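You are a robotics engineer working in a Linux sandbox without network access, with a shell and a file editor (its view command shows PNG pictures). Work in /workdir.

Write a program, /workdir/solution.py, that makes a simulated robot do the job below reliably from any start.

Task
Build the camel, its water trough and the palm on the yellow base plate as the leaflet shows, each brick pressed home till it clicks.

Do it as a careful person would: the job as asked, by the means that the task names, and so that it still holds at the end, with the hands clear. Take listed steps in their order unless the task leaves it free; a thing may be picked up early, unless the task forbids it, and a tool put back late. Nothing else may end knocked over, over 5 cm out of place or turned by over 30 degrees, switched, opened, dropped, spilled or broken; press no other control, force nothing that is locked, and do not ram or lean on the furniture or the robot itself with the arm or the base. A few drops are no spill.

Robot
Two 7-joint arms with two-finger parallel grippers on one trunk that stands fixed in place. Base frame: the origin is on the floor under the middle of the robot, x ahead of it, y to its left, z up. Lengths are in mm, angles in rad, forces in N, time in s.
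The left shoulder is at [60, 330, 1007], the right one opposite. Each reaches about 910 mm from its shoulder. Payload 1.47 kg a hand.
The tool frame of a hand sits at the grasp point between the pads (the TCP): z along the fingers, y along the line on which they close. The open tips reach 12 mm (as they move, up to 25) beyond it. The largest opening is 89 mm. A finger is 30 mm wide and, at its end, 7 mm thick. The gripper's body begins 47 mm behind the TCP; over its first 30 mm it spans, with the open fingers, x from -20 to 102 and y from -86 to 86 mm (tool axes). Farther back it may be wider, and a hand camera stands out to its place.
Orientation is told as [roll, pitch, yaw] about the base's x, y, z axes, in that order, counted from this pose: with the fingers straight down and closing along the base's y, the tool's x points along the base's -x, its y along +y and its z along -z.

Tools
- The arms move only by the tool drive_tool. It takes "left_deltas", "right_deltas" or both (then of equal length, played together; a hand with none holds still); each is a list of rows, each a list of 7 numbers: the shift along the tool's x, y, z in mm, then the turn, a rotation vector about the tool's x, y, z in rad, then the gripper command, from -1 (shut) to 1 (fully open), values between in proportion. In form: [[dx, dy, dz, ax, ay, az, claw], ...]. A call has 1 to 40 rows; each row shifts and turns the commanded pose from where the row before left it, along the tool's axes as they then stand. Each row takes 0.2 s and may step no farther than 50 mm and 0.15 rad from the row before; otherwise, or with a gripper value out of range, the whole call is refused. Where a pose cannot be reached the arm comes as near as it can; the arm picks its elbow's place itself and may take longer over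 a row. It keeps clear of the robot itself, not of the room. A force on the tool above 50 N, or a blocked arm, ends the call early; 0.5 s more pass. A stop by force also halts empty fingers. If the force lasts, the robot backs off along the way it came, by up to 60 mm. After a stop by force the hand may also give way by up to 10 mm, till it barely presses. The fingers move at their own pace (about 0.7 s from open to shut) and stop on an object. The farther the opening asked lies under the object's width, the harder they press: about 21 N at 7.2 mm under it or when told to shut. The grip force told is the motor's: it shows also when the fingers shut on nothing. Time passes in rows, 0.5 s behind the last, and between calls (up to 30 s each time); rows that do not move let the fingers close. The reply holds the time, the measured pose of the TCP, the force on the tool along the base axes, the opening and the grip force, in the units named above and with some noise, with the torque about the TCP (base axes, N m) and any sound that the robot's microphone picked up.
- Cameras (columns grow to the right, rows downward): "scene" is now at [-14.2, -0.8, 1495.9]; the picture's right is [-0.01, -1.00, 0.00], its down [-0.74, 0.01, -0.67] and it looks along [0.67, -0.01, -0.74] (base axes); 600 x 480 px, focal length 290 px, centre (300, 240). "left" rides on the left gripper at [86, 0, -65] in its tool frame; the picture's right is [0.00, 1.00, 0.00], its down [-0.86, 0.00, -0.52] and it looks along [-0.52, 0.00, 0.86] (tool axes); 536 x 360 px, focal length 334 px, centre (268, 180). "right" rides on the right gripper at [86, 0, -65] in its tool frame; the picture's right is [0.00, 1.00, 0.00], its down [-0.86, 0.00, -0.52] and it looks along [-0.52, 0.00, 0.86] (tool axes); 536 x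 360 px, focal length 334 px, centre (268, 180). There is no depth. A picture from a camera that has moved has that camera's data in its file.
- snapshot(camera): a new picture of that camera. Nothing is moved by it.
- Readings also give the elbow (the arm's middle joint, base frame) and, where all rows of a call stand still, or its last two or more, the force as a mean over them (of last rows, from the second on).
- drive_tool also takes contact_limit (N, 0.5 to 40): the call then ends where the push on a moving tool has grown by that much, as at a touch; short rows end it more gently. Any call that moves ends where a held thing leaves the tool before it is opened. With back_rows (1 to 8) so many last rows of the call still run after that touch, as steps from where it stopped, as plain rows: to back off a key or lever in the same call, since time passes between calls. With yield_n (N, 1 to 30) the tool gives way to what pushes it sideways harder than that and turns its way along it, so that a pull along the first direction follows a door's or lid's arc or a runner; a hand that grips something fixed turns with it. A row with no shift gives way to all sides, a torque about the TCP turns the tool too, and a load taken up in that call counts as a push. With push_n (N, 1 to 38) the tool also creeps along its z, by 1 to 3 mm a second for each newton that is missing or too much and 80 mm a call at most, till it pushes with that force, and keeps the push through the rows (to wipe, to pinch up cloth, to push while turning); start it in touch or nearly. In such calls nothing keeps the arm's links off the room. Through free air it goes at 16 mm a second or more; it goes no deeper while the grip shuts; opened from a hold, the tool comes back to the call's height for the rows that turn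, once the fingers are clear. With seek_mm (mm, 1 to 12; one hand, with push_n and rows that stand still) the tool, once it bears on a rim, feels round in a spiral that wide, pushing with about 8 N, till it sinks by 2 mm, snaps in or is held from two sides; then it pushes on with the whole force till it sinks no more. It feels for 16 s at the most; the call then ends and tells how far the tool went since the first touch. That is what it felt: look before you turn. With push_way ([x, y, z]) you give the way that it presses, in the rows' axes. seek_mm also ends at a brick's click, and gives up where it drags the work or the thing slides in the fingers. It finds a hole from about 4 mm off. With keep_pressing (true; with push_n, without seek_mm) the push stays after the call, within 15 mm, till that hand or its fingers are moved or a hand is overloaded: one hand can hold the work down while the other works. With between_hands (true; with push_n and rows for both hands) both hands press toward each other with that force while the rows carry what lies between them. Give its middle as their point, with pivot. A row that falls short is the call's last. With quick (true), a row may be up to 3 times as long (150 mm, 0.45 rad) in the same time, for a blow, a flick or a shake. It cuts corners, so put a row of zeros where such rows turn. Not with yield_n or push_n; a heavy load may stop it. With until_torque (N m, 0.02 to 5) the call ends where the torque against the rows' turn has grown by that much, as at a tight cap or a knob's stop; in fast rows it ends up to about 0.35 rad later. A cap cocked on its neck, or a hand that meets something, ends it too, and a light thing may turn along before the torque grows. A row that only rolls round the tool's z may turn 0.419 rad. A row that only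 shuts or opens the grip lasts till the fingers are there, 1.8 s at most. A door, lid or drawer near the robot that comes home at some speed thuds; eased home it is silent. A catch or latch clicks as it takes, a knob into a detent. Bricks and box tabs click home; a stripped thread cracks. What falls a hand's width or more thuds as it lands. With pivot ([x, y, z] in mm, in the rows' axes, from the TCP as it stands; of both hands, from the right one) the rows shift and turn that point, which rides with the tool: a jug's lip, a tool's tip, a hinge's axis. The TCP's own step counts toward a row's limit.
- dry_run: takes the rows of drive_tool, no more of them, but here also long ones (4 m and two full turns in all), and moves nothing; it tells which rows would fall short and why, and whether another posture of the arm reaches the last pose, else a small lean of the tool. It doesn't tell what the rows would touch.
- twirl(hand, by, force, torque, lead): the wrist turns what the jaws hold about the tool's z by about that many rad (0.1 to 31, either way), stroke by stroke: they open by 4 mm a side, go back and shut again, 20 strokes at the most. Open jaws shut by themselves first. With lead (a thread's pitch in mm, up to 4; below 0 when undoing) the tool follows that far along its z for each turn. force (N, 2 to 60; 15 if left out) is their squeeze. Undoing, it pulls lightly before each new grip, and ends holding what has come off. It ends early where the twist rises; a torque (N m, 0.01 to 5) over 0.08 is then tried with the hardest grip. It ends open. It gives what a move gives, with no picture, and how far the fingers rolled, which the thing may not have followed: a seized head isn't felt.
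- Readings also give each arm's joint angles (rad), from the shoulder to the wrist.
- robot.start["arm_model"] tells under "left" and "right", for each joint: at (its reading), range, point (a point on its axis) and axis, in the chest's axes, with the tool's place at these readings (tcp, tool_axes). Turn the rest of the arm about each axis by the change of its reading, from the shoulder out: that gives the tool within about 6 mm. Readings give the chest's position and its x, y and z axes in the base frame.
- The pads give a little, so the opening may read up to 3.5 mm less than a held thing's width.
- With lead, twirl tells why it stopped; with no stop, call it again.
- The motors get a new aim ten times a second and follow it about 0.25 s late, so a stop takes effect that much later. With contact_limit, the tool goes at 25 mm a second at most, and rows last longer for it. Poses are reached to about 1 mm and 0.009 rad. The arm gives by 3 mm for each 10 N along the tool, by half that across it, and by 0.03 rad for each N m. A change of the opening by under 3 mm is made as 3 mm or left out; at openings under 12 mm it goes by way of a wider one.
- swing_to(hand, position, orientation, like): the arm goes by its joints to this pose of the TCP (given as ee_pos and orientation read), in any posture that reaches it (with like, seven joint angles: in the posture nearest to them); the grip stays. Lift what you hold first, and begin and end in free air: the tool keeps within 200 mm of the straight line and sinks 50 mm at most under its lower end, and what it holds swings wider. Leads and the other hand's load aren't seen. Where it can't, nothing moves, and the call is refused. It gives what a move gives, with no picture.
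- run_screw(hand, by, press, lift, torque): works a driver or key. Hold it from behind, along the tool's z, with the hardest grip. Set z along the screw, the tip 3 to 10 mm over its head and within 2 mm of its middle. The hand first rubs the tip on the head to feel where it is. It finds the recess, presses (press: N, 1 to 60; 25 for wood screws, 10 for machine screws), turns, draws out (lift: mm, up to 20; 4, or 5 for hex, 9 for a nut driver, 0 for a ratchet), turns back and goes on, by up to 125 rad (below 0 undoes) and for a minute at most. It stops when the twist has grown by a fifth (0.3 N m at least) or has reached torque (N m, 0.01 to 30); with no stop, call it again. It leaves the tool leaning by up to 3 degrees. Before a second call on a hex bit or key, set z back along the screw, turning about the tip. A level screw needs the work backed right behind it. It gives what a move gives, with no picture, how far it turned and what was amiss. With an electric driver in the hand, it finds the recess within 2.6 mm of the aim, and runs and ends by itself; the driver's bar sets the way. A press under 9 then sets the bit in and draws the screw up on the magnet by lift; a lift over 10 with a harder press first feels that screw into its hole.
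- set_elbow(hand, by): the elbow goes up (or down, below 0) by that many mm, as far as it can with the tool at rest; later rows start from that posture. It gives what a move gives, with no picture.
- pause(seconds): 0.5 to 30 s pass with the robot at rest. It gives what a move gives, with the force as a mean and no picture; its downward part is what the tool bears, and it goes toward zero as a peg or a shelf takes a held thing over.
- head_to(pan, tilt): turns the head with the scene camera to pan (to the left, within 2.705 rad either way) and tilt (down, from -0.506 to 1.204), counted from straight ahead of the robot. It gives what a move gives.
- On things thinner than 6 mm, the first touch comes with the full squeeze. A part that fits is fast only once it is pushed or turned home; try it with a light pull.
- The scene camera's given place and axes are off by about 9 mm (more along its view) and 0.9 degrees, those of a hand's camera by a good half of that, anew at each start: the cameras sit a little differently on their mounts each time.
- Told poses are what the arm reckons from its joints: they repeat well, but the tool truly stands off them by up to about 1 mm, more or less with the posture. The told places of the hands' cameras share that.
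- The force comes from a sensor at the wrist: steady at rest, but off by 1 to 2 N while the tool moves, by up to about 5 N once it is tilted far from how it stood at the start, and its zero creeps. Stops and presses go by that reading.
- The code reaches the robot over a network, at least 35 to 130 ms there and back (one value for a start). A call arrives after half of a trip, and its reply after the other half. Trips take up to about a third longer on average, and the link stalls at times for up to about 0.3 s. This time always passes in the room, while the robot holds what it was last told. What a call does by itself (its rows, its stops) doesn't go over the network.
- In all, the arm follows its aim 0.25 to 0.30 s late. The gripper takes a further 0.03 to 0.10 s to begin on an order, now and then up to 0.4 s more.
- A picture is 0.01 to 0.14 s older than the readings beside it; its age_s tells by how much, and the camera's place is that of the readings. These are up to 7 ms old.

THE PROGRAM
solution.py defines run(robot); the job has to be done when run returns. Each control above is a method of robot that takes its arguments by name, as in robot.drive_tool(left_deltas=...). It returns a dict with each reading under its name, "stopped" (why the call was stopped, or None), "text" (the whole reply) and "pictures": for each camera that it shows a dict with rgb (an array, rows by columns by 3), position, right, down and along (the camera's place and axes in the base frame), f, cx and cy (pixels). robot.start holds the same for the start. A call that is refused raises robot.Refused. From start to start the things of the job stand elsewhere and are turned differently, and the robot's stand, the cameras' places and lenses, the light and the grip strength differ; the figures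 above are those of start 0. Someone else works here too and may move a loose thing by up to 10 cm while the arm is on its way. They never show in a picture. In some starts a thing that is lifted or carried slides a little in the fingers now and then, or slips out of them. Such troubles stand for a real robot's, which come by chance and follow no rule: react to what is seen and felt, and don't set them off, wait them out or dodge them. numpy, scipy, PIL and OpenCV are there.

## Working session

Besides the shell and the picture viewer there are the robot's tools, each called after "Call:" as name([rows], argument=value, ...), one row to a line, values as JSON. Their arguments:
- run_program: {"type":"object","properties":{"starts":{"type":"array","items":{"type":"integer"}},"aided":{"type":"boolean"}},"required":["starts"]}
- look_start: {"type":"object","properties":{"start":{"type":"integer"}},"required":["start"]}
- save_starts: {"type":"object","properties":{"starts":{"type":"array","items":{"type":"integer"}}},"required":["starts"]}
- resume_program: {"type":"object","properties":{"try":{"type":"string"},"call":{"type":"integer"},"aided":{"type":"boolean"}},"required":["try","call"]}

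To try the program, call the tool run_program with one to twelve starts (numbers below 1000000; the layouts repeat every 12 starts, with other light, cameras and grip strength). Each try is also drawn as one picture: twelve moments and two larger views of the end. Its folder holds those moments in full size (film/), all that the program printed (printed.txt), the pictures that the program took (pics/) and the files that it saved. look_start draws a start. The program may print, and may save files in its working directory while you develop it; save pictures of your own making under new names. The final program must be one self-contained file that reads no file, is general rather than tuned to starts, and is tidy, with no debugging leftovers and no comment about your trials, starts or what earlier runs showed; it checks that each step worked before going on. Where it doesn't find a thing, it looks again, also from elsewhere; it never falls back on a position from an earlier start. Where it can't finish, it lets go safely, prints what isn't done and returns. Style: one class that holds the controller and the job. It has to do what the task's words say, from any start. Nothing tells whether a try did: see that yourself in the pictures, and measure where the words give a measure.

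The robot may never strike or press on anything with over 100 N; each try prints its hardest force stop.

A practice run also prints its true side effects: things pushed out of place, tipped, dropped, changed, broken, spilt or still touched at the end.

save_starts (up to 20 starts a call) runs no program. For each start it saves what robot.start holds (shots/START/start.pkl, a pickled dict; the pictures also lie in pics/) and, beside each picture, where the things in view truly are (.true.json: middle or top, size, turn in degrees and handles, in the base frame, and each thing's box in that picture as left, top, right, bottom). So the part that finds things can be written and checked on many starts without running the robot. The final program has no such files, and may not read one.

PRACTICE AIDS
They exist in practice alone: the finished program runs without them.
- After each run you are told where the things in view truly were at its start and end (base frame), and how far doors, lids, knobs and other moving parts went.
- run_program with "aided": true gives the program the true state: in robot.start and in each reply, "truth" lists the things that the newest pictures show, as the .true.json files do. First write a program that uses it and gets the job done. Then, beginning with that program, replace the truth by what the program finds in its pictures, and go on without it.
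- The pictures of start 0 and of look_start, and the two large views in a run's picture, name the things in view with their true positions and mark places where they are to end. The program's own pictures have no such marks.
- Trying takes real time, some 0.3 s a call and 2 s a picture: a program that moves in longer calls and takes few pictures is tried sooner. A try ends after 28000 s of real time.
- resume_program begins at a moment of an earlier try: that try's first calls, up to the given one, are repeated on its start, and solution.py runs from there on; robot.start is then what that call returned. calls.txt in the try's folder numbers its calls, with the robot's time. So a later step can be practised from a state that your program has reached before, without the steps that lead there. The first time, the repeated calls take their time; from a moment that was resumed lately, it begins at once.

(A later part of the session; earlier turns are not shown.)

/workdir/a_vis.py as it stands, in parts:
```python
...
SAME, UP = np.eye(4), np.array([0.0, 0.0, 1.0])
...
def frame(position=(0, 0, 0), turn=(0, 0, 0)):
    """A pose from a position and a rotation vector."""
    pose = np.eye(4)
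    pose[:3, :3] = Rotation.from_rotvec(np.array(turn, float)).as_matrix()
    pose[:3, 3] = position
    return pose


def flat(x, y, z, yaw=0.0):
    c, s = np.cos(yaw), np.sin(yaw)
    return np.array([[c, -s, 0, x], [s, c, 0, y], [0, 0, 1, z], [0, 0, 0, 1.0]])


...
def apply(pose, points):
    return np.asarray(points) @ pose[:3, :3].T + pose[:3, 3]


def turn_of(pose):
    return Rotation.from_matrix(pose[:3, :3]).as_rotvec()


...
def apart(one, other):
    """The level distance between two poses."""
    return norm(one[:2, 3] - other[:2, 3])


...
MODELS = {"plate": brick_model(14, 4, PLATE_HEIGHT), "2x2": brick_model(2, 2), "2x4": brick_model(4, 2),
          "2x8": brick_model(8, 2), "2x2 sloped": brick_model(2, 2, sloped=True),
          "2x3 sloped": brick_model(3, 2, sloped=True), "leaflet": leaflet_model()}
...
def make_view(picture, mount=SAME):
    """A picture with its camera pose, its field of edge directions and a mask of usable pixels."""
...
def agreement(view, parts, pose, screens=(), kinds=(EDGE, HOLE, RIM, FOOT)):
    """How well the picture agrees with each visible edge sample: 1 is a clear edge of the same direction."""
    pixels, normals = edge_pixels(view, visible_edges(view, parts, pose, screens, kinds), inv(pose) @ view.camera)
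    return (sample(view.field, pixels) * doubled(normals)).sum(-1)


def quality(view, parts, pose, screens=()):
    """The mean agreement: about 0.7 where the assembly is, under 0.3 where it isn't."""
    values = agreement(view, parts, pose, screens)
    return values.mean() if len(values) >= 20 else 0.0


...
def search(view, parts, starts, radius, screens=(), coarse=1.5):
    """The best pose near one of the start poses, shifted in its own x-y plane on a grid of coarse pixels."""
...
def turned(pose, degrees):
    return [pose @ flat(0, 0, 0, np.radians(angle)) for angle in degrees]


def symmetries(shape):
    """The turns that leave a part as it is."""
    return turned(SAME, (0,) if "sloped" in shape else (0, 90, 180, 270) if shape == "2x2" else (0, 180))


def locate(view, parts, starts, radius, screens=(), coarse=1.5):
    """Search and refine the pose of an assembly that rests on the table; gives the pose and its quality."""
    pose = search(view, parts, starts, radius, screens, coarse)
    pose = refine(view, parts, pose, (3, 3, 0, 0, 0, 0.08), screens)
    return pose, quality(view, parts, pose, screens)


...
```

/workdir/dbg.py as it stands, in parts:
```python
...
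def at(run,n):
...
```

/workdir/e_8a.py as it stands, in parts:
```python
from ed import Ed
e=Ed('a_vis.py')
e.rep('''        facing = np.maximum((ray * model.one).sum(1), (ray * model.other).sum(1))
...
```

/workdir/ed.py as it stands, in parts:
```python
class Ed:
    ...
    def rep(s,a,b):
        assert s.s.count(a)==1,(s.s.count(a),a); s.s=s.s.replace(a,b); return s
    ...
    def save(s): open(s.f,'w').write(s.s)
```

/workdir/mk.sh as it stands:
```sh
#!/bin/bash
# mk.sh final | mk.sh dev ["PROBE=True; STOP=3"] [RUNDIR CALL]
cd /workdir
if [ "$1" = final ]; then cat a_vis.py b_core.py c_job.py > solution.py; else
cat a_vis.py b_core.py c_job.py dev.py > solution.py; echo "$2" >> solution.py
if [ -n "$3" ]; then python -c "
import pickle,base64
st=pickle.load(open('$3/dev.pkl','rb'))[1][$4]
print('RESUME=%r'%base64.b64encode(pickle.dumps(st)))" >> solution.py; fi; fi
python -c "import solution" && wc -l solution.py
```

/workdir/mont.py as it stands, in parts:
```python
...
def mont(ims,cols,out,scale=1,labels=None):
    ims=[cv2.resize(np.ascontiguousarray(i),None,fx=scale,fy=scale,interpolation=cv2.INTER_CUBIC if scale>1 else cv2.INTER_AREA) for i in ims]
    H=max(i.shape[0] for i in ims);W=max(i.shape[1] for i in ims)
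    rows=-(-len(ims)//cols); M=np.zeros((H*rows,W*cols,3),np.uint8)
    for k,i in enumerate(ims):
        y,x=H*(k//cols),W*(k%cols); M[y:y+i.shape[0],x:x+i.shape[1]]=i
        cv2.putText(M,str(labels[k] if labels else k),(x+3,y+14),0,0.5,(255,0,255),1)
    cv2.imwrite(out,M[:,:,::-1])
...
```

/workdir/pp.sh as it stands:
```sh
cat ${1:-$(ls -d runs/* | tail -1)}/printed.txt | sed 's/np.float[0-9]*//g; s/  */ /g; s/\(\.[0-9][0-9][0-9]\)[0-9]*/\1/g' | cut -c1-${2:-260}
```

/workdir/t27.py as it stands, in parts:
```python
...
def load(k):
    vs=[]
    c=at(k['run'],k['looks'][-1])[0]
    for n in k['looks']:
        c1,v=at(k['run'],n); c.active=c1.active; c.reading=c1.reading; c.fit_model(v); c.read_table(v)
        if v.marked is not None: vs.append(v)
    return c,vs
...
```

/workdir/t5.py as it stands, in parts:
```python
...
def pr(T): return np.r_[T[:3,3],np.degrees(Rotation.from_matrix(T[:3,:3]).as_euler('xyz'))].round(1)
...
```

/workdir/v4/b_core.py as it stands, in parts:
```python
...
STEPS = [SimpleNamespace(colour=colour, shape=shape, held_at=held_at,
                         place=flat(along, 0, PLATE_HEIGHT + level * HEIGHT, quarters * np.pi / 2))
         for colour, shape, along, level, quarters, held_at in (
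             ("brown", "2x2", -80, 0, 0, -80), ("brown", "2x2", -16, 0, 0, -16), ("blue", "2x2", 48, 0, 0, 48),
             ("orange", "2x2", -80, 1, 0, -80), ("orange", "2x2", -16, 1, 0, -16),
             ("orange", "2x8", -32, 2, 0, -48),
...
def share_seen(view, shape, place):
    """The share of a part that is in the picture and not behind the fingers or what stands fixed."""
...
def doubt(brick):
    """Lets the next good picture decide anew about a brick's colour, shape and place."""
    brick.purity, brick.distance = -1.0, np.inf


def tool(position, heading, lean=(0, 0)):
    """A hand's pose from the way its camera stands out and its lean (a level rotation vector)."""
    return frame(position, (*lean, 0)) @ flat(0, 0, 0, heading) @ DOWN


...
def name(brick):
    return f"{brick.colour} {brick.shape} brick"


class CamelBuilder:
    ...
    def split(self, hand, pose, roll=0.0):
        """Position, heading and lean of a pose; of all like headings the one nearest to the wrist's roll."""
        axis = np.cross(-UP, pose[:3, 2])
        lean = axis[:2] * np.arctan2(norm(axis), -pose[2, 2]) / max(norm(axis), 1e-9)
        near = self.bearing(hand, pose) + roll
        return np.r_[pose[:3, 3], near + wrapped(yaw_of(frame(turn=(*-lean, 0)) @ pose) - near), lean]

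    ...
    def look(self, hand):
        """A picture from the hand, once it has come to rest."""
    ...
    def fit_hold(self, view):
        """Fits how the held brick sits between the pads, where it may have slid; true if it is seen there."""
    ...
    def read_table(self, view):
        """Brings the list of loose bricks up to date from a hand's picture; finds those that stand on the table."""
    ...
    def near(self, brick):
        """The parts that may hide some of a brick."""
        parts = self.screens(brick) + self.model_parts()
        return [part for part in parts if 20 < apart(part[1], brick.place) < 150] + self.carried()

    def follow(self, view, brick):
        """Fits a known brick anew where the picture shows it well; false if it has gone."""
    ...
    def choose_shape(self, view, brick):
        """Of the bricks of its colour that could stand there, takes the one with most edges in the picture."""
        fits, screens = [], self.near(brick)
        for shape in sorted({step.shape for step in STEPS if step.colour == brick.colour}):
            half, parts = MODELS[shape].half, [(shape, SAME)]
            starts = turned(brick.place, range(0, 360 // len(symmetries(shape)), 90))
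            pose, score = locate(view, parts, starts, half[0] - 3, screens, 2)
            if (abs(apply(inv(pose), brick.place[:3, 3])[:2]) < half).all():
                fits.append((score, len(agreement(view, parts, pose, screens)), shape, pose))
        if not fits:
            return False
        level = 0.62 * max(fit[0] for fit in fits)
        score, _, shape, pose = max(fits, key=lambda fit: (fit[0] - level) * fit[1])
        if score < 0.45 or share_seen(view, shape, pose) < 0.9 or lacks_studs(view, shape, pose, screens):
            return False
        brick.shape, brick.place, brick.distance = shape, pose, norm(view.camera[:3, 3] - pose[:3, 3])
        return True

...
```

```bash
cd /workdir && cat > t44.py <<'E'
import glob,sys,cv2,json,numpy as np
from mont import mont
def files(run):
    calls=[int(l.split()[0]) for l in open(f'runs/{run}/calls.txt') if 'snapshot' in l]
    fs=sorted([f for f in glob.glob(f'runs/{run}/pics/*.png') if '/000_' not in f],key=lambda f:int(f.split('/')[-1].split('_')[0]))
    assert len(fs)==len(calls),(len(fs),len(calls))
    return dict(zip(calls,fs))
if __name__=='__main__':
    F=files(sys.argv[1]); ns=eval(sys.argv[2])
    print([F[n] for n in ns])
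    mont([cv2.imread(F[n])[:,:,::-1].copy() for n in ns],int(sys.argv[3]),'tmp/m.png',float(sys.argv[4]),ns)
E
cat mont.py; python t44.py 023_start38 "[309,312,320,323,339,353]" 2 1.5; sed -n 268,318p b_core.py >/dev/null; sed -n 696,750p b_core.py
```

```text
import pickle,sys,cv2,numpy as np
def mont(ims,cols,out,scale=1,labels=None):
    ims=[cv2.resize(np.ascontiguousarray(i),None,fx=scale,fy=scale,interpolation=cv2.INTER_CUBIC if scale>1 else cv2.INTER_AREA) for i in ims]
    H=max(i.shape[0] for i in ims);W=max(i.shape[1] for i in ims)
    rows=-(-len(ims)//cols); M=np.zeros((H*rows,W*cols,3),np.uint8)
    for k,i in enumerate(ims):
        y,x=H*(k//cols),W*(k%cols); M[y:y+i.shape[0],x:x+i.shape[1]]=i
        cv2.putText(M,str(labels[k] if labels else k),(x+3,y+14),0,0.5,(255,0,255),1)
    cv2.imwrite(out,M[:,:,::-1])
if __name__=='__main__':
    S=pickle.load(open(sys.argv[1]+'/shots.pkl','rb'))
    idx=eval(sys.argv[2]); mont([S[i]['rgb'] for i in idx],int(sys.argv[3]),'tmp/m.png',float(sys.argv[4]) if len(sys.argv)>4 else 1,[f"{i} {S[i]['tag']}" for i in idx])
['runs/023_start38/pics/348_left.png', 'runs/023_start38/pics/351_left.png', 'runs/023_start38/pics/360_left.png', 'runs/023_start38/pics/363_left.png', 'runs/023_start38/pics/380_left.png', 'runs/023_start38/pics/394_left.png']
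    def strays(self, view, colour):
        """How many mm deep each pixel lies in a patch that no known part accounts for; the right colour adds to it."""
        parts = self.model_parts() + self.screens()
        colours = ["yellow"] + [brick.colour for brick in STEPS[:len(self.built) - 1] + self.loose]
        known, alike = covered(view, parts), (colours_of(view.shares) == colour) & (view.free > 0)
        if colour in ("orange", "brown"):
            alike &= hue(view.shares) < 0.345
        alike = shrunk(grown(alike & (view.marked | known), 2 * view.scale), 2 * view.scale)
        alike &= ~covered(view, [part for part, own in zip(parts, colours) if own == colour])
        return sum(weight * np.minimum(inwardness(mask) / view.scale, 7)
                   for weight, mask in ((1, alike), (0.4, view.marked & ~known)))

    def seek(self, wanted, spot):
        """Looks at a spot from three sides for a brick that may lie in any way, on anything; true once it is listed."""
        if self.searches[name(wanted)] >= 12:
            raise RuntimeError(f"the {name(wanted)} can't be found")
        hand, views = self.nearest_hands(flat(*spot[:2], self.table))[0], []
        for heading in self.headings[:3]:
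            view = self.overview(hand, spot, 290, np.add(heading, (0, 45, -45, 180)))
            if view is not None:
                self.fit_model(view)
                self.read_table(view)
                if not self.lacks(wanted):
                    return True
                views += [view] * (view.marked is not None)
        found = len(views) > 1 and self.fit_stray(views, wanted, spot)
        self.searches[name(wanted)] += not found
        return found

    def fit_stray(self, views, wanted, spot):
        """Finds where the views' stray patches meet in space and fits the brick there; true if it is listed."""
        grid = np.mgrid[-160:161:4, -160:161:4, 8:170:4].reshape(3, 81, -1).transpose(1, 2, 0)
        grid = grid + (*spot[:2], self.table)
        maps = [np.pad(self.strays(view, wanted.colour)[1:-1, 1:-1], 1) for view in views]
        depths = np.array([sample(depth, project(view, grid)).ravel() for view, depth in zip(views, maps)])
        grid = grid.reshape(-1, 3)
        scores = depths.sum(0) - 0.01 * (grid[:, 2] - self.table)
        for _ in range(1 if wanted.shape == "2x8" else 3):
            if scores.max() < 5:
                break
            near = norm(grid - grid[scores.argmax()], axis=1) < 2 * MODELS[wanted.shape].half[0]
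            core = near & (scores > 0.85 * scores.max())
            middle = grid[core].mean(0)
            screens = [part for part in self.model_parts() + self.screens() if gap(middle[None], *part) < 60]
            order = np.argsort(-depths[:, core].mean(1))
            place, score = lying_pose([views[i] for i in order], wanted.shape, middle, self.table, screens)
            filled = np.concatenate([depth[silhouette(view, wanted.shape, place)] for view, depth in zip(views, maps)])
            if score > 0.33 and score + 0.3 * np.mean(filled > 0) > 0.58 and self.room(
                    body_points(wanted.shape, place)) > -7:
                self.loose.append(SimpleNamespace(colour=wanted.colour, shape=wanted.shape, place=place,
                                                  purity=1.0, distance=290, fallen=True))
                return True
            scores[near] = 0
        return False
```

View /workdir/tmp/m.png

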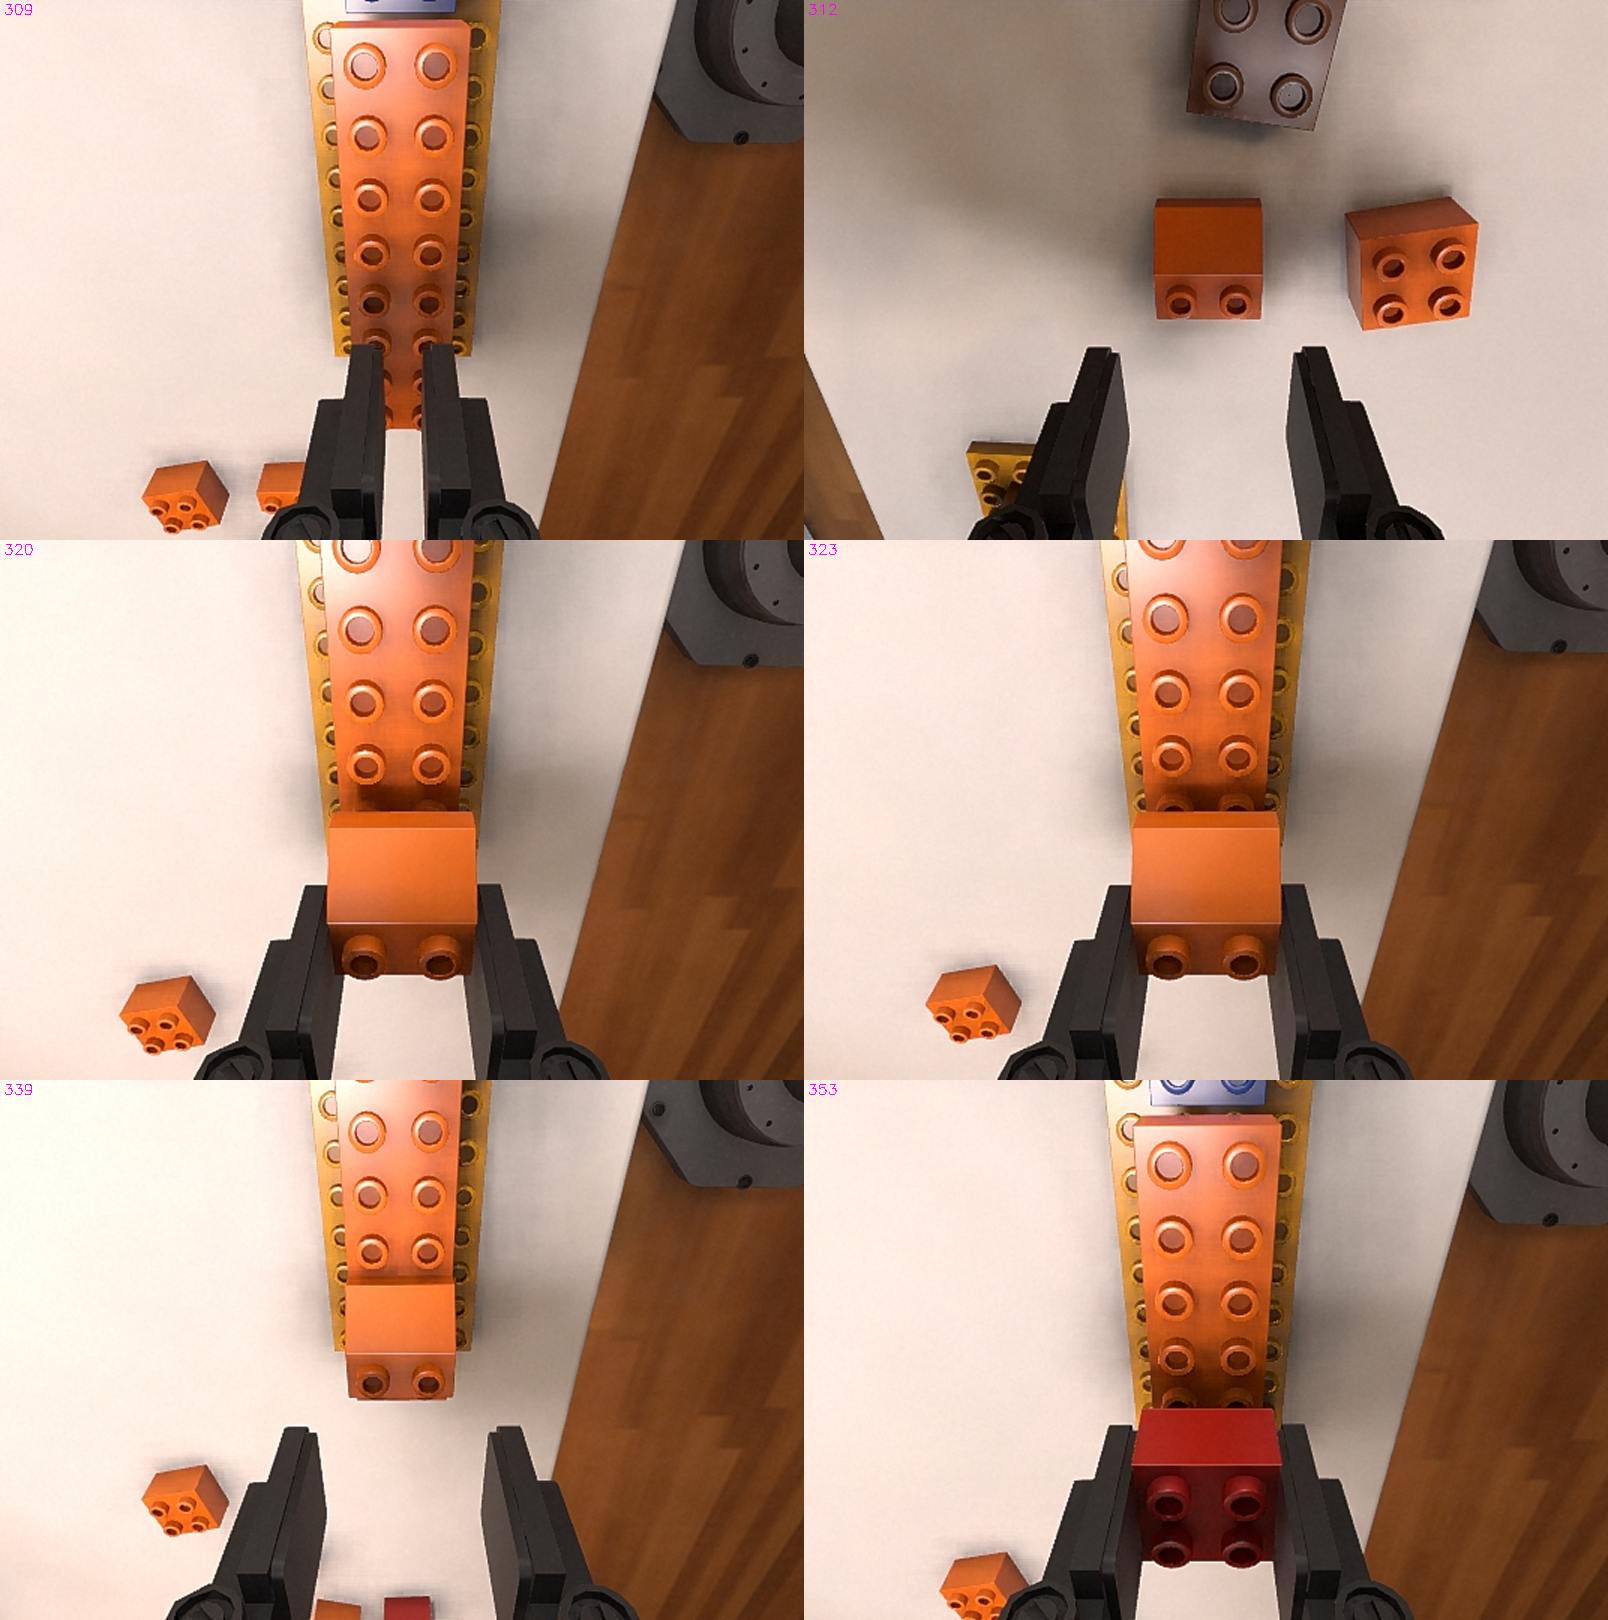

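```bash
cd /workdir && ./mk.sh dev "STOP=7" && tail -3 solution.py | cut -c1-200
```

```text
1872 solution.py
    except Exception: p.log(traceback.format_exc()); print(traceback.format_exc()[-200:])
    c.save(); print('built', len(c.built) - 1, 'calls', p.n, 'clock', p.t, 'cpu %.0f' % time.process_time())
STOP=7
```

Call:
run_program(starts=[38])

```text
start 38: the program ran to its end; ended at 510 s after 335 calls; force stops 0; side effects: none; picture: runs/024_start38/film.png
truly, at the start (base frame, mm): yellow base plate middle [717.0, -10.0, 745.0], turned -122.0 degrees; brown two-by-two brick middle [651.0, -199.0, 752.0], turned 73.0 degrees; brown two-by-two brick middle [716.0, -377.0, 752.0], turned -67.0 degrees; blue two-by-two brick middle [570.0, -95.0, 752.0], turned -126.0 degrees; orange two-by-two brick middle [718.0, 232.0, 752.0], turned -76.0 degrees; orange two-by-two brick middle [736.0, -288.0, 752.0], turned 82.0 degrees; orange two-by-eight brick middle [773.0, 227.0, 752.0], turned -88.0 degrees; orange two-by-two sloped brick middle [732.0, -217.0, 752.0], turned -73.0 degrees; red two-by-two brick middle [590.0, 353.0, 752.0], turned 94.0 degrees; orange two-by-two sloped brick middle [658.0, 229.0, 752.0], turned 95.0 degrees; orange two-by-two brick middle [551.0, -208.0, 752.0], turned -70.0 degrees; white two-by-two brick middle [667.0, -307.0, 752.0], turned -90.0 degrees; orange two-by-two brick middle [643.0, 360.0, 752.0], turned -105.0 degrees; orange two-by-three sloped brick middle [572.0, -452.0, 752.0], turned -104.0 degrees; brown two-by-two brick middle [666.0, 289.0, 752.0], turned 86.0 degrees; brown two-by-two brick middle [588.0, -365.0, 752.0], turned -104.0 degrees
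truly, at the end (base frame, mm): yellow base plate middle [598.0, 15.0, 745.0], turned -89.0 degrees; brown two-by-two brick middle [716.0, -377.0, 752.0], turned -67.0 degrees; blue two-by-two brick middle [599.0, -33.0, 758.0], turned -89.0 degrees; orange two-by-two brick middle [718.0, 232.0, 752.0], turned -76.0 degrees; orange two-by-eight brick middle [598.0, 47.0, 797.0], turned -89.0 degrees; orange two-by-two sloped brick middle [732.0, -217.0, 752.0], turned -73.0 degrees; red two-by-two brick middle [590.0, 353.0, 752.0], turned 94.0 degrees; orange two-by-two sloped brick middle [597.0, 95.0, 816.0], turned 91.0 degrees; white two-by-two brick middle [667.0, -307.0, 752.0], turned -90.0 degrees; orange two-by-two brick middle [643.0, 360.0, 752.0], turned -105.0 degrees; orange two-by-three sloped brick middle [572.0, -452.0, 752.0], turned -104.0 degrees; brown two-by-two brick middle [666.0, 289.0, 752.0], turned 86.0 degrees; brown two-by-two brick middle [588.0, -365.0, 752.0], turned -104.0 degrees; brown two-by-two brick middle [621.0, 462.0, 752.0], turned 85.0 degrees; green two-by-four brick middle [727.0, 394.0, 752.0], turned 61.0 degrees; green two-by-four brick middle [839.0, -204.0, 752.0], turned 83.0 degrees
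Not finished, because dev stop. Bricks not built in: red 2x2 brick, orange 2x2 sloped brick, white 2x2 brick, orange 2x2 brick, orange 2x2 brick, orange 2x3 sloped brick, brown 2x2 brick, brown 2x2 brick, brown 2x2 brick, brown 2x2 brick, green 2x4 brick, green 2x4 brick, green 2x2 brick.
built 7 calls 335 clock 510.1 cpu 89
```

```bash
cd /workdir && grep -n "ADVANCE" runs/024_start38/log.txt | tail -3; awk '$1>=300' runs/024_start38/log.txt | grep -v " \. " | cut -c1-230 | head -50; grep -n "sloped" runs/024_start38/log.txt | cut -c1-400 | head
```

```text
234: 248  397.6 == ADVANCE step 6 orange 2x8 brick cpu 73
247: 264  429.4 == ADVANCE step 6 orange 2x8 brick cpu 79
293: 304  475.4 == ADVANCE step 7 orange 2x2 sloped brick cpu 84
 302  474.3 < press_from_above True
 302  474.3 > standing_proud left <orange 2x8 [596.95 45.24 787.36 0.4 -0.03 90.96]> [-32.0 0.0 44.8 0.0 0.0 180.0]
 304  475.4  LOOK left [595.8 61.5 859.5 -179.89 -0.11 -89.01] J [ 0.07  0.59  0.5   1.61 -0.32  1.01 -0.89] [ 260.  292. 1224.]
 304  475.4  model True [597.17 13.55 740.3 -0.02 -0.03 -89.02] q 0.35
 304  475.4 < standing_proud -0.43
 304  475.4 == ADVANCE step 7 orange 2x2 sloped brick cpu 84
 304  475.4 > pick left <orange 2x2 sloped [656.86 228.03 740.26 0.0 0.0 94.69]> [-2.0 -0.0 29.0 180.0 0.0 180.0] [-2.0 -0.0 29.0 180.0 0.0 180.0]
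 307  479.4  LOOK left [656.8 226.8 813.8 -179.94 -0.34 -85.29] J [-0.16  0.67  0.41  1.62 -0.31  0.92 -1.13] [ 279.  345. 1208.]
 312  486.8 < pick True
 312  486.8 > line_up left way(left <orange 2x2 sloped [657.23 227.6 740.26 0.0 0.0 94.84]> grip[-2.0 -0.0 29.0 180.0 0.0 180.0] cost 0)
 315  489.9  LOOK left [595.6 90.9 850.8 -179.83 -0.29 -88.67] J [ 0.02  0.56  0.48  1.7  -0.3   0.96 -0.94] [ 253.  302. 1232.]
 315  489.9  hold True [-1.64  0.62 28.68] change [-0.28 0.66 0.25 0.06 -0.04 0.08] q 0.85
 315  489.9  model True [597.58 13.7 740.51 0.04 -0.06 -89.06] q 0.77
 318  492.7  LOOK left [596.2 91.2 850.8 -179.83 -0.29 -88.67] J [ 0.02  0.56  0.48  1.69 -0.3   0.96 -0.94] [ 254.  302. 1231.]
 318  492.7  hold True [-1.74  0.51 28.94] change [-0.05 -0.11 0.26 0.01 -0.08 -0.02] q 0.87
 318  492.7  model True [597.52 13.84 740.44 0.06 -0.07 -89.05] q 0.74
 318  492.7 < line_up True
 318  492.7 > press left [596.66 92.72 832.89 179.98 -0.18 -88.98]
 330  503.0 < press True sunk 2.9 level -0.1
 330  503.0 > let_go left
 332  505.4 < let_go <orange 2x2 sloped [596.02 94.24 803.85 -0.19 0.06 90.87]>
 332  505.4 > standing_proud left <orange 2x2 sloped [596.02 94.24 803.85 -0.19 0.06 90.87]> [-80.0 0.0 64.0 0.0 0.0 180.0]
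 334  506.5  LOOK left [597.4 91.3 877.4 180.0 -0.23 -89.07] J [ 0.02  0.53  0.49  1.66 -0.28  1.03 -0.96] [ 247.  302. 1237.]
 334  506.5  model True [597.42 13.14 740.47 0.0 -0.06 -89.06] q 0.64
 334  506.5 < standing_proud -0.42
21:  29   65.3  table 9 new ['<orange 2x2 [735.33 -289.06 740.0 0.0 0.0 82.08]>', '<green 2x4 [837.86 -204.57 740.0 0.0 0.0 83.21]>', '<orange 2x2 sloped [656.92 228.32 740.0 0.0 0.0 94.52]>', '<brown 2x2 [650.3 -199.83 740.0 0.0 0.0 72.29]>', '<orange 2x2 sloped [730.36 -217.9 740.0 0.0 0.0 -72.93]>'] gone [] 5.1s
29:  40  111.8  table 8 new ['<orange 2x2 [550.75 -209.32 740.26 0.0 0.0 20.41]>', '<orange 2x2 sloped [730.94 -218.02 740.26 0.0 0.0 -72.92]>', '<brown 2x2 [650.48 -199.68 740.26 0.0 0.0 73.35]>'] gone [] 4.1s
33:  46  123.8  table 14 new ['<brown 2x2 [715.22 -378.34 740.26 0.0 0.0 22.54]>', '<orange 2x3 sloped [570.98 -453.1 740.26 0.0 0.0 -104.4]>'] gone [] 1.0s
46:  65  161.5  table 15 new ['<orange 2x2 sloped [657.11 226.93 740.26 0.0 0.0 94.28]>'] gone [] 0.9s
293: 304  475.4 == ADVANCE step 7 orange 2x2 sloped brick cpu 84
294: 304  475.4 > pick left <orange 2x2 sloped [656.86 228.03 740.26 0.0 0.0 94.69]> [-2.0 -0.0 29.0 180.0 0.0 180.0] [-2.0 -0.0 29.0 180.0 0.0 180.0]
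297: 312  486.8 > line_up left way(left <orange 2x2 sloped [657.23 227.6 740.26 0.0 0.0 94.84]> grip[-2.0 -0.0 29.0 180.0 0.0 180.0] cost 0)
320: 332  505.4 < let_go <orange 2x2 sloped [596.02 94.24 803.85 -0.19 0.06 90.87]>
321: 332  505.4 > standing_proud left <orange 2x2 sloped [596.02 94.24 803.85 -0.19 0.06 90.87]> [-80.0 0.0 64.0 0.0 0.0 180.0]
```

```bash
cd /workdir && cat > t45.py <<'E'
from dbg import *
from t44 import files
from copy import deepcopy
F=files('023_start38')
def foreign(n,like,w):
    c,v=at('024_start38',like)
    f=F[n]; p=json.load(open(f[:-3]+'json')); p['rgb']=cv2.imread(f)[:,:,::-1].copy()
    told=lambda p: make_view(p).camera
    T=told(p)@inv(told(v.p))@v.tool; hand='left'
    c.reading[hand+'_width']=w; c.reading[hand+'_ee_pos']=T[:3,3]
    c.reading[hand+'_orientation']=Rotation.from_matrix((T@frame(turn=(0,-np.pi,0)))[:3,:3]).as_euler('xyz')
    c.robot=SimpleNamespace(snapshot=lambda camera:{'pictures':{hand:p}},pause=lambda **k:c.reading)
    v=c.look(hand); return c,v
if __name__=='__main__':
    c,v=foreign(312,307,39.6)
    print(pr(v.tool))
    b=min(c.loose,key=lambda b:norm(b.place[:2,3]-(657,228))); print(name(b),pr(b.place))
    for k in (0,90,180,270):
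        for d in (0,3,-3,6,-6,10,-10):
            pl=b.place@flat(d,0,0,np.radians(k))
            pose,s=locate(v,[(b.shape,SAME)],turned(pl,(0,-3,3)),4,c.near(b))
            print(k,d,pr(pose),'%.2f'%s,len(agreement(v,[(b.shape,SAME)],pose,c.near(b))))
    for d in (0,3,-3,6,-6,10,-10):
        c2=deepcopy(c.loose); keep=c.loose; c.loose=c2
        b2=min(c.loose,key=lambda b:norm(b.place[:2,3]-(657,228))); b2.place=b2.place@flat(d,0,0,np.pi); doubt(b2); c.read_table(v)
        print(d,any(b2 is o for o in c.loose),name(b2),pr(b2.place),b2.distance); c.loose=keep
    c,v=foreign(320,315,30.6)
    print(pr(v.tool), c.held.hold[:3,3])
    print(c.fit_hold(v),c.held.hold[:3,3],quality(v,[(c.held.shape,SAME)],v.tool@c.held.hold))
    c.held.hold=c.held.hold@flat(0,0,0,np.pi)
    print(c.fit_hold(v),c.held.hold[:3,3],quality(v,[(c.held.shape,SAME)],v.tool@c.held.hold))
E
python t45.py
```

```text
[ 657.8  213.6  815.4 -179.9    0.1   94.8]
orange 2x2 sloped brick [656.9 228.  740.3   0.    0.   94.7]
0 0 [657.4 227.7 740.3   0.    0.   94.7] 0.89 155
0 3 [657.4 227.7 740.3   0.    0.   94.7] 0.89 155
0 -3 [657.4 227.7 740.3   0.    0.   94.7] 0.89 155
0 6 [657.1 230.5 740.3   0.    0.   94.8] 0.55 155
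0 -6 [657.4 227.7 740.3   0.    0.   94.7] 0.89 155
0 10 [657.2 235.2 740.3   0.    0.   93. ] 0.28 154
0 -10 [658.1 219.7 740.3   0.    0.   93.3] 0.23 156
90 0 [ 657.2  227.6  740.3    0.     0.  -174.8] 0.47 161
90 3 [ 657.2  227.6  740.3    0.     0.  -174.8] 0.47 161
90 -3 [ 657.2  227.6  740.3    0.     0.  -174.8] 0.47 161
90 6 [ 656.4  230.4  740.3    0.     0.  -174.9] 0.35 161
90 -6 [ 657.4  224.7  740.3    0.     0.  -174.5] 0.31 161
90 10 [ 656.3  235.4  740.3    0.     0.  -174.7] 0.25 160
90 -10 [657.8 212.5 740.3   0.    0.  179. ] 0.29 160
180 0 [657.2 227.7 740.3   0.    0.  -85. ] 0.45 166
180 3 [657.3 227.7 740.3   0.    0.  -85. ] 0.45 166
180 -3 [657.3 227.7 740.3   0.    0.  -85. ] 0.45 166
180 6 [656.2 235.8 740.3   0.    0.  -82.4] 0.33 166
180 -6 [657.6 224.6 740.3   0.    0.  -85.1] 0.36 166
180 10 [656.2 235.8 740.3   0.    0.  -82.5] 0.33 166
180 -10 [658.7 212.  740.3   0.    0.  -85.1] 0.64 167
270 0 [657.5 227.7 740.3   0.    0.    4.4] 0.47 160
270 3 [657.5 227.7 740.3   0.    0.    4.4] 0.47 160
270 -3 [657.5 227.7 740.3   0.    0.    4.4] 0.47 160
270 6 [658.  230.1 740.3   0.    0.    6.7] 0.34 160
270 -6 [658.1 224.7 740.3   0.    0.    4.5] 0.33 161
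270 10 [657.6 234.8 740.3   0.    0.    1.4] 0.26 161
270 -10 [659.4 212.6 740.3   0.    0.    9.9] 0.29 160
0 True orange 2x2 sloped brick [657.4 227.7 740.3   0.    0.   94.7] 160.9264297223179
3 True orange 2x2 sloped brick [657.4 227.7 740.3   0.    0.   94.7] 160.92661833323768
-3 True orange 2x2 sloped brick [657.4 227.7 740.3   0.    0.   94.7] 160.92644114441322
6 False orange 2x2 sloped brick [656.4 234.  740.3   0.    0.  -85.3] inf
-6 False orange 2x2 sloped brick [657.3 222.  740.3   0.    0.  -85.3] inf
10 False orange 2x2 sloped brick [656.  238.  740.3   0.    0.  -85.3] inf
-10 True orange 2x2 sloped brick [658.7 212.  740.3   0.    0.  -85.2] 168.83274168503053
[598.   92.3 851.5 179.9   0.1 -88.5] [-1.35 -0.   28.43]
True [ 0.17  0.47 28.71] 0.6348640143506278
True [14.95  0.68 29.55] 0.8644803805037643
```

```bash
cd /workdir && cat ed.py && cat > e_9a.py <<'E'
from ed import Ed
a=Ed('a_vis.py')
a.rep('''def locate(view, parts''','''def under_studs(shape, place):
    """The pose under the middle of a brick's studs: a slope that is fitted the wrong way round has these right."""
    return place @ flat(*MODELS[shape].studs[:, :2].mean(0), 0)


def locate(view, parts''')
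a.save()
b=Ed('b_core.py')
b.rep('''        fits, screens = [], self.near(brick)
        for shape in sorted({step.shape for step in STEPS if step.colour == brick.colour}):
            half, parts = MODELS[shape].half, [(shape, SAME)]
            starts = turned(brick.place, range(0, 360 // len(symmetries(shape)), 90))
            pose, score = locate(view, parts, starts, half[0] - 3, screens, 2)
            if (abs(apply(inv(pose), brick.place[:3, 3])[:2]) < half).all():
''','''        fits, screens, middle = [], self.near(brick), under_studs(brick.shape, brick.place)
        for shape in sorted({step.shape for step in STEPS if step.colour == brick.colour}):
            half, parts = MODELS[shape].half + 3, [(shape, SAME)]
            starts = turned(middle, range(0, 360 // len(symmetries(shape)), 90))
            pose, score = locate(view, parts, starts, half[0], screens, 2)
            if (abs(apply(inv(pose), middle[:3, 3])[:2]) < half).all():
''')
b.save()
E
python e_9a.py; python t45.py | tail -11; ls runs | grep -E "^(018|022|024)"; nproc
```

```text
class Ed:
    def __init__(s,f): s.f=f; s.s=open(f).read()
    def rep(s,a,b):
        assert s.s.count(a)==1,(s.s.count(a),a); s.s=s.s.replace(a,b); return s
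    def between(s,a,b,new):
        assert s.s.count(a)==1,(s.s.count(a),a); i=s.s.index(a); j=s.s.index(b,i+len(a)) if b else len(s.s); s.s=s.s[:i]+new+s.s[j:]; return s
    def save(s): open(s.f,'w').write(s.s)
270 -10 [659.4 212.6 740.3   0.    0.    9.9] 0.29 160
0 True orange 2x2 sloped brick [657.4 227.7 740.3   0.    0.   94.7] 160.9261664984378
3 True orange 2x2 sloped brick [657.4 227.7 740.3   0.    0.   94.7] 160.92629186848436
-3 True orange 2x2 sloped brick [657.4 227.7 740.3   0.    0.   94.7] 160.92642107702832
6 False orange 2x2 sloped brick [656.4 234.  740.3   0.    0.  -85.3] inf
-6 False orange 2x2 sloped brick [657.3 222.  740.3   0.    0.  -85.3] inf
10 False orange 2x2 sloped brick [656.  238.  740.3   0.    0.  -85.3] inf
-10 True orange 2x2 sloped brick [657.4 227.7 740.3   0.    0.   94.7] 160.92623107360401
[598.   92.3 851.5 179.9   0.1 -88.5] [-1.35 -0.   28.43]
True [ 0.17  0.47 28.71] 0.6348640143506278
True [14.95  0.68 29.55] 0.8644803805037643
018_start12
018_start13
018_start14
018_start15
018_start16
018_start17
018_start18
018_start19
018_start20
018_start21
018_start22
018_start23
022_start24
022_start25
022_start26
022_start27
022_start28
022_start29
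022_start30
022_start31
022_start32
022_start33
022_start34
022_start35
024_start38
2
```

```bash
cd /workdir && cat > t46.py <<'E'
# ghosts at the pick's close look: does choose_shape get back to the true brick?
from dbg import *
import re
from copy import deepcopy
def picks(run):
    out=[];cur=None
    for l in open(f'runs/{run}/log.txt'):
        if '> pick' in l:
            m=re.search(r'<(\w+) ([\dx]+(?: sloped)?) \[(\S+) (\S+)',l); cur=[m.group(1),m.group(2),float(m.group(3)),float(m.group(4)),None,'FALLEN' in l]
        elif 'LOOK' in l and cur: cur[4]=int(l.split()[0])
        elif '< pick' in l:
            if 'True' in l and not cur[5]: out.append(cur)
            cur=None
    return out
def same(b,t):
    return b.shape==t.shape and apart(b.place,t.place)<2 and any(norm(turn_of(inv(b.place)@t.place@s))<0.1 for s in symmetries(b.shape))
tot=Counter()
for run in sys.argv[1:]:
    seen=Counter()
    for col,shape,x,y,n,_ in picks(run):
        seen[col,shape]+=1
        if seen[col,shape]>(2 if 'sloped' in shape else 1): continue
        c,v=at(run,n)
        t=min(c.loose,key=lambda b:norm(b.place[:2,3]-(x,y))); doubt(t); c.read_table(v); true=deepcopy(t); scr=c.near(t)
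        ghosts=[]
        for sh in sorted({s.shape for s in STEPS if s.colour==col}):
            if sh=='2x8' and shape!='2x8': continue
            for k in range(0,360//len(symmetries(sh)),90):
                for dx,dy in product(range(-64,65,8),range(-32,33,8)):
                    pl=true.place@flat(dx,dy,0,np.radians(k))
                    if abs(dx)>MODELS[shape].half[0]+MODELS[sh].half[0]: continue
                    q=quality(v,[(sh,SAME)],pl,scr)
                    if q>0.4 and share_seen(v,sh,pl)>0.8: ghosts.append((q,sh,dx,dy,k,pl))
        ghosts.sort(key=lambda g:-g[0]); bad=[]
        for q,sh,dx,dy,k,pl in ghosts[1:9]:
            t.shape,t.place=sh,pl; doubt(t); t.colour=col
            ok=c.follow(v,t); tot['n']+=1
            if ok and not same(t,true): bad.append((round(q,2),sh,dx,dy,k,'->',t.shape,pr(inv(true.place)@t.place))); tot['bad']+=1
            tot['gone']+=not ok
        print(run,n,col,shape,'true %.2f'%ghosts[0][0],'ghosts',len(ghosts)-1,[(round(g[0],2),)+g[1:5] for g in ghosts[1:2]],'BAD' if bad else '',bad or '',flush=True)
print(tot)
E
(timeout 550 python t46.py 022_start24 022_start26 022_start28 > tmp/g1.txt 2>&1 &) ; timeout 550 python t46.py 022_start25 022_start27 022_start30 > tmp/g2.txt 2>&1; sleep 20; cat tmp/g1.txt tmp/g2.txt | sed 's/np.float[0-9]*//g' | cut -c1-330
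```

```text
022_start24 146 brown 2x2 true 0.74 ghosts 0 []  
022_start24 230 blue 2x2 true 0.77 ghosts 0 []  
022_start24 260 orange 2x2 true 0.80 ghosts 14 [((0.67), '2x2 sloped', 0, 0, 270)]  
022_start24 316 orange 2x8 true 0.84 ghosts 62 [((0.76), '2x8', -16, 0, 0)] BAD [((0.76), '2x2', -48, 0, 0, '->', '2x2', array([-48. ,   0. ,   0. ,   0. ,   0. ,   0.2])), ((0.7), '2x2 sloped', -48, 0, 0, '->', '2x2 sloped', array([-47.9,   0.1,   0. ,   0. ,   0. ,   0.4]))]
022_start24 359 orange 2x2 sloped true 0.84 ghosts 8 [((0.66), '2x3 sloped', 8, 0, 0)] BAD [((0.41), '2x3 sloped', -8, 0, 0, '->', '2x2 sloped', array([ -15.9,   -0.1,    0. ,    0. ,    0. , -179.9]))]
022_start24 385 red 2x2 true 0.80 ghosts 0 []  
022_start24 415 orange 2x2 sloped true 0.77 ghosts 7 [((0.53), '2x3 sloped', 8, 0, 0)] BAD [((0.46), '2x3 sloped', -8, 0, 0, '->', '2x2 sloped', array([ -15.9,   -0. ,    0. ,    0. ,    0. , -179.7]))]
022_start24 461 white 2x2 true 0.58 ghosts 0 []  
022_start24 567 orange 2x3 sloped true 0.86 ghosts 5 [((0.67), '2x2 sloped', -8, 0, 0)]  
022_start24 719 green 2x4 true 0.83 ghosts 6 [((0.7), '2x2', 16, 0, 0)]  
022_start24 779 green 2x2 true 0.81 ghosts 4 [((0.44), '2x4', 0, 16, 90)]  
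022_start26 66 blue 2x2 true 0.80 ghosts 0 []  
022_start26 92 brown 2x2 true 0.78 ghosts 0 []  
022_start26 183 orange 2x2 true 0.80 ghosts 14 [((0.68), '2x2 sloped', 0, 0, 90)]  
022_start26 245 orange 2x8 true 0.83 ghosts 48 [((0.82), '2x8', -16, 0, 0)] BAD [((0.82), '2x8', -16, 0, 0, '->', '2x8', array([-16.,   0.,   0.,   0.,   0.,  -0.])), ((0.63), '2x2', -16, 0, 0, '->', '2x2', array([-16. ,   0. ,   0. ,   0. ,   0. ,   0.1])), ((0.61), '2x3 sloped', -40, 0, 180, '->', '2x3 sloped', array([-40.2,  
022_start26 285 orange 2x2 sloped true 0.82 ghosts 5 [((0.64), '2x3 sloped', 8, 0, 0)]  
022_start26 311 red 2x2 true 0.82 ghosts 0 []  
022_start26 341 orange 2x2 sloped true 0.85 ghosts 8 [((0.6), '2x3 sloped', 8, 0, 0)] BAD [((0.44), '2x3 sloped', -8, 0, 0, '->', '2x2 sloped', array([-15.9,  -0. ,   0. ,   0. ,   0. , 179.8]))]
022_start26 371 white 2x2 true 0.73 ghosts 0 []  
022_start26 461 orange 2x3 sloped true 0.78 ghosts 4 [((0.64), '2x2 sloped', -8, 0, 0)]  
022_start26 605 green 2x4 true 0.86 ghosts 5 [((0.73), '2x2', 16, 0, 0)]  
022_start26 678 green 2x2 true 0.83 ghosts 4 [((0.45), '2x4', -16, 0, 0)]  
022_start28 86 brown 2x2 true 0.78 ghosts 0 []  
022_start28 171 blue 2x2 true 0.85 ghosts 0 []  
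022_start28 201 orange 2x2 true 0.84 ghosts 16 [((0.71), '2x2 sloped', 0, 0, 180)]  
022_start28 259 orange 2x8 true 0.83 ghosts 61 [((0.81), '2x8', 16, 0, 0)] BAD [((0.77), '2x2', 48, 0, 0, '->', '2x2', array([48.1, -0. ,  0. ,  0. ,  0. , -0.2])), ((0.64), '2x2', 32, 0, 0, '->', '2x2', array([32.1,  0. ,  0. ,  0. ,  0. ,  0.2]))]
022_start28 299 orange 2x2 sloped true 0.83 ghosts 6 [((0.64), '2x3 sloped', 8, 0, 0)]  
022_start28 325 red 2x2 true 0.84 ghosts 0 []  
022_start28 370 orange 2x2 sloped true 0.81 ghosts 9 [((0.64), '2x2 sloped', -16, 0, 180)] BAD [((0.44), '2x3 sloped', -8, 0, 0, '->', '2x3 sloped', array([ -24.,   -0.,    0.,    0.,    0., -180.]))]
022_start28 413 white 2x2 true 0.74 ghosts 0 []  
022_start28 515 orange 2x3 sloped true 0.80 ghosts 4 [((0.61), '2x2 sloped', -8, 0, 0)]  
022_start28 674 green 2x4 true 0.85 ghosts 6 [((0.72), '2x2', 16, 0, 0)]  
022_start28 734 green 2x2 true 0.80 ghosts 2 [((0.43), '2x4', 0, 16, 90)]  
Counter({'n': 130, 'bad': 11, 'gone': 1})
022_start25 65 brown 2x2 true 0.83 ghosts 0 []  
022_start25 153 blue 2x2 true 0.81 ghosts 0 []  
022_start25 183 orange 2x2 true 0.82 ghosts 15 [((0.74), '2x2 sloped', 0, 0, 180)]  
022_start25 245 orange 2x8 true 0.84 ghosts 63 [((0.82), '2x8', -16, 0, 0)] BAD [((0.82), '2x8', -16, 0, 0, '->', '2x8', array([-16.,  -0.,   0.,   0.,   0.,  -0.])), ((0.74), '2x2', -48, 0, 0, '->', '2x2', array([-48.1,   0. ,   0. ,   0. ,   0. ,   0.1])), ((0.63), '2x2', -16, 0, 0, '->', '2x2', array([-16. ,  -0. ,   0. ,   0
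022_start25 285 orange 2x2 sloped true 0.85 ghosts 5 [((0.66), '2x3 sloped', 8, 0, 0)]  
022_start25 314 red 2x2 true 0.85 ghosts 0 []  
022_start25 344 orange 2x2 sloped true 0.86 ghosts 10 [((0.62), '2x2 sloped', -16, 0, 180)] BAD [((0.47), '2x3 sloped', -8, 0, 0, '->', '2x2 sloped', array([-15.9,   0. ,   0. ,   0. ,   0. , 179.7]))]
022_start25 373 white 2x2 true 0.74 ghosts 0 []  
022_start25 495 orange 2x3 sloped true 0.81 ghosts 5 [((0.6), '2x2 sloped', -8, 0, 0)]  
022_start25 661 green 2x4 true 0.82 ghosts 5 [((0.69), '2x2', -16, 0, 0)]  
022_start25 722 green 2x2 true 0.84 ghosts 5 [((0.47), '2x4', -16, 0, 0)]  
022_start27 74 brown 2x2 true 0.78 ghosts 0 []  
022_start27 134 blue 2x2 true 0.82 ghosts 0 []  
022_start27 164 orange 2x2 true 0.81 ghosts 14 [((0.71), '2x2 sloped', 0, 0, 180)]  
022_start27 222 orange 2x8 true 0.86 ghosts 57 [((0.84), '2x8', -16, 0, 0)] BAD [((0.84), '2x8', -16, 0, 0, '->', '2x8', array([-16.1,  -0. ,   0. ,   0. ,   0. ,   0. ])), ((0.78), '2x2', -48, 0, 0, '->', '2x2', array([-47.9,   0. ,   0. ,   0. ,   0. ,   0.1])), ((0.71), '2x2 sloped', -48, 0, 0, '->', '2x2 sloped', array([-47.
022_start27 268 orange 2x2 sloped true 0.85 ghosts 7 [((0.66), '2x3 sloped', 8, 0, 0)]  
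022_start27 294 red 2x2 true 0.84 ghosts 0 []  
022_start27 324 orange 2x2 sloped true 0.82 ghosts 10 [((0.6), '2x2 sloped', -16, 0, 180)] BAD [((0.46), '2x3 sloped', -8, 0, 0, '->', '2x2 sloped', array([-15.9,   0. ,   0. ,   0. ,   0. , 179.9]))]
022_start27 368 white 2x2 true 0.73 ghosts 0 []  
022_start27 470 orange 2x3 sloped true 0.80 ghosts 4 [((0.62), '2x2 sloped', -8, 0, 0)]  
022_start27 630 green 2x4 true 0.80 ghosts 5 [((0.68), '2x2', 16, 0, 0)]  
022_start27 706 green 2x2 true 0.84 ghosts 4 [((0.46), '2x4', 16, 0, 0)]  
022_start30 74 brown 2x2 true 0.76 ghosts 0 []  
022_start30 133 blue 2x2 true 0.79 ghosts 0 []  
022_start30 163 orange 2x2 true 0.76 ghosts 14 [((0.63), '2x2 sloped', 0, 0, 270)]  
022_start30 221 orange 2x8 true 0.79 ghosts 59 [((0.77), '2x8', -16, 0, 0)] BAD [((0.77), '2x8', -16, 0, 0, '->', '2x8', array([-16.1,  -0. ,   0. ,   0. ,   0. ,  -0. ])), ((0.73), '2x2', -48, 0, 0, '->', '2x2', array([-47.9,  -0. ,   0. ,   0. ,   0. ,  -0.1])), ((0.64), '2x2 sloped', -48, 0, 0, '->', '2x2 sloped', array([-47.
022_start30 261 orange 2x2 sloped true 0.78 ghosts 5 [((0.58), '2x3 sloped', 8, 0, 0)]  
022_start30 331 red 2x2 true 0.79 ghosts 0 []  
022_start30 362 orange 2x2 sloped true 0.80 ghosts 10 [((0.58), '2x3 sloped', 8, 0, 0)] BAD [((0.46), '2x3 sloped', -8, 0, 0, '->', '2x2 sloped', array([-15.8,   0. ,   0. ,   0. ,   0. , 179.8]))]
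022_start30 392 white 2x2 true 0.70 ghosts 0 []  
022_start30 485 orange 2x3 sloped true 0.77 ghosts 4 [((0.59), '2x2 sloped', -8, 0, 0)]  
022_start30 663 green 2x4 true 0.80 ghosts 5 [((0.69), '2x2', 16, 0, 0)]  
022_start30 740 green 2x2 true 0.81 ghosts 4 [((0.44), '2x4', 0, 16, 90)]  
Counter({'n': 130, 'bad': 14, 'gone': 1})
```

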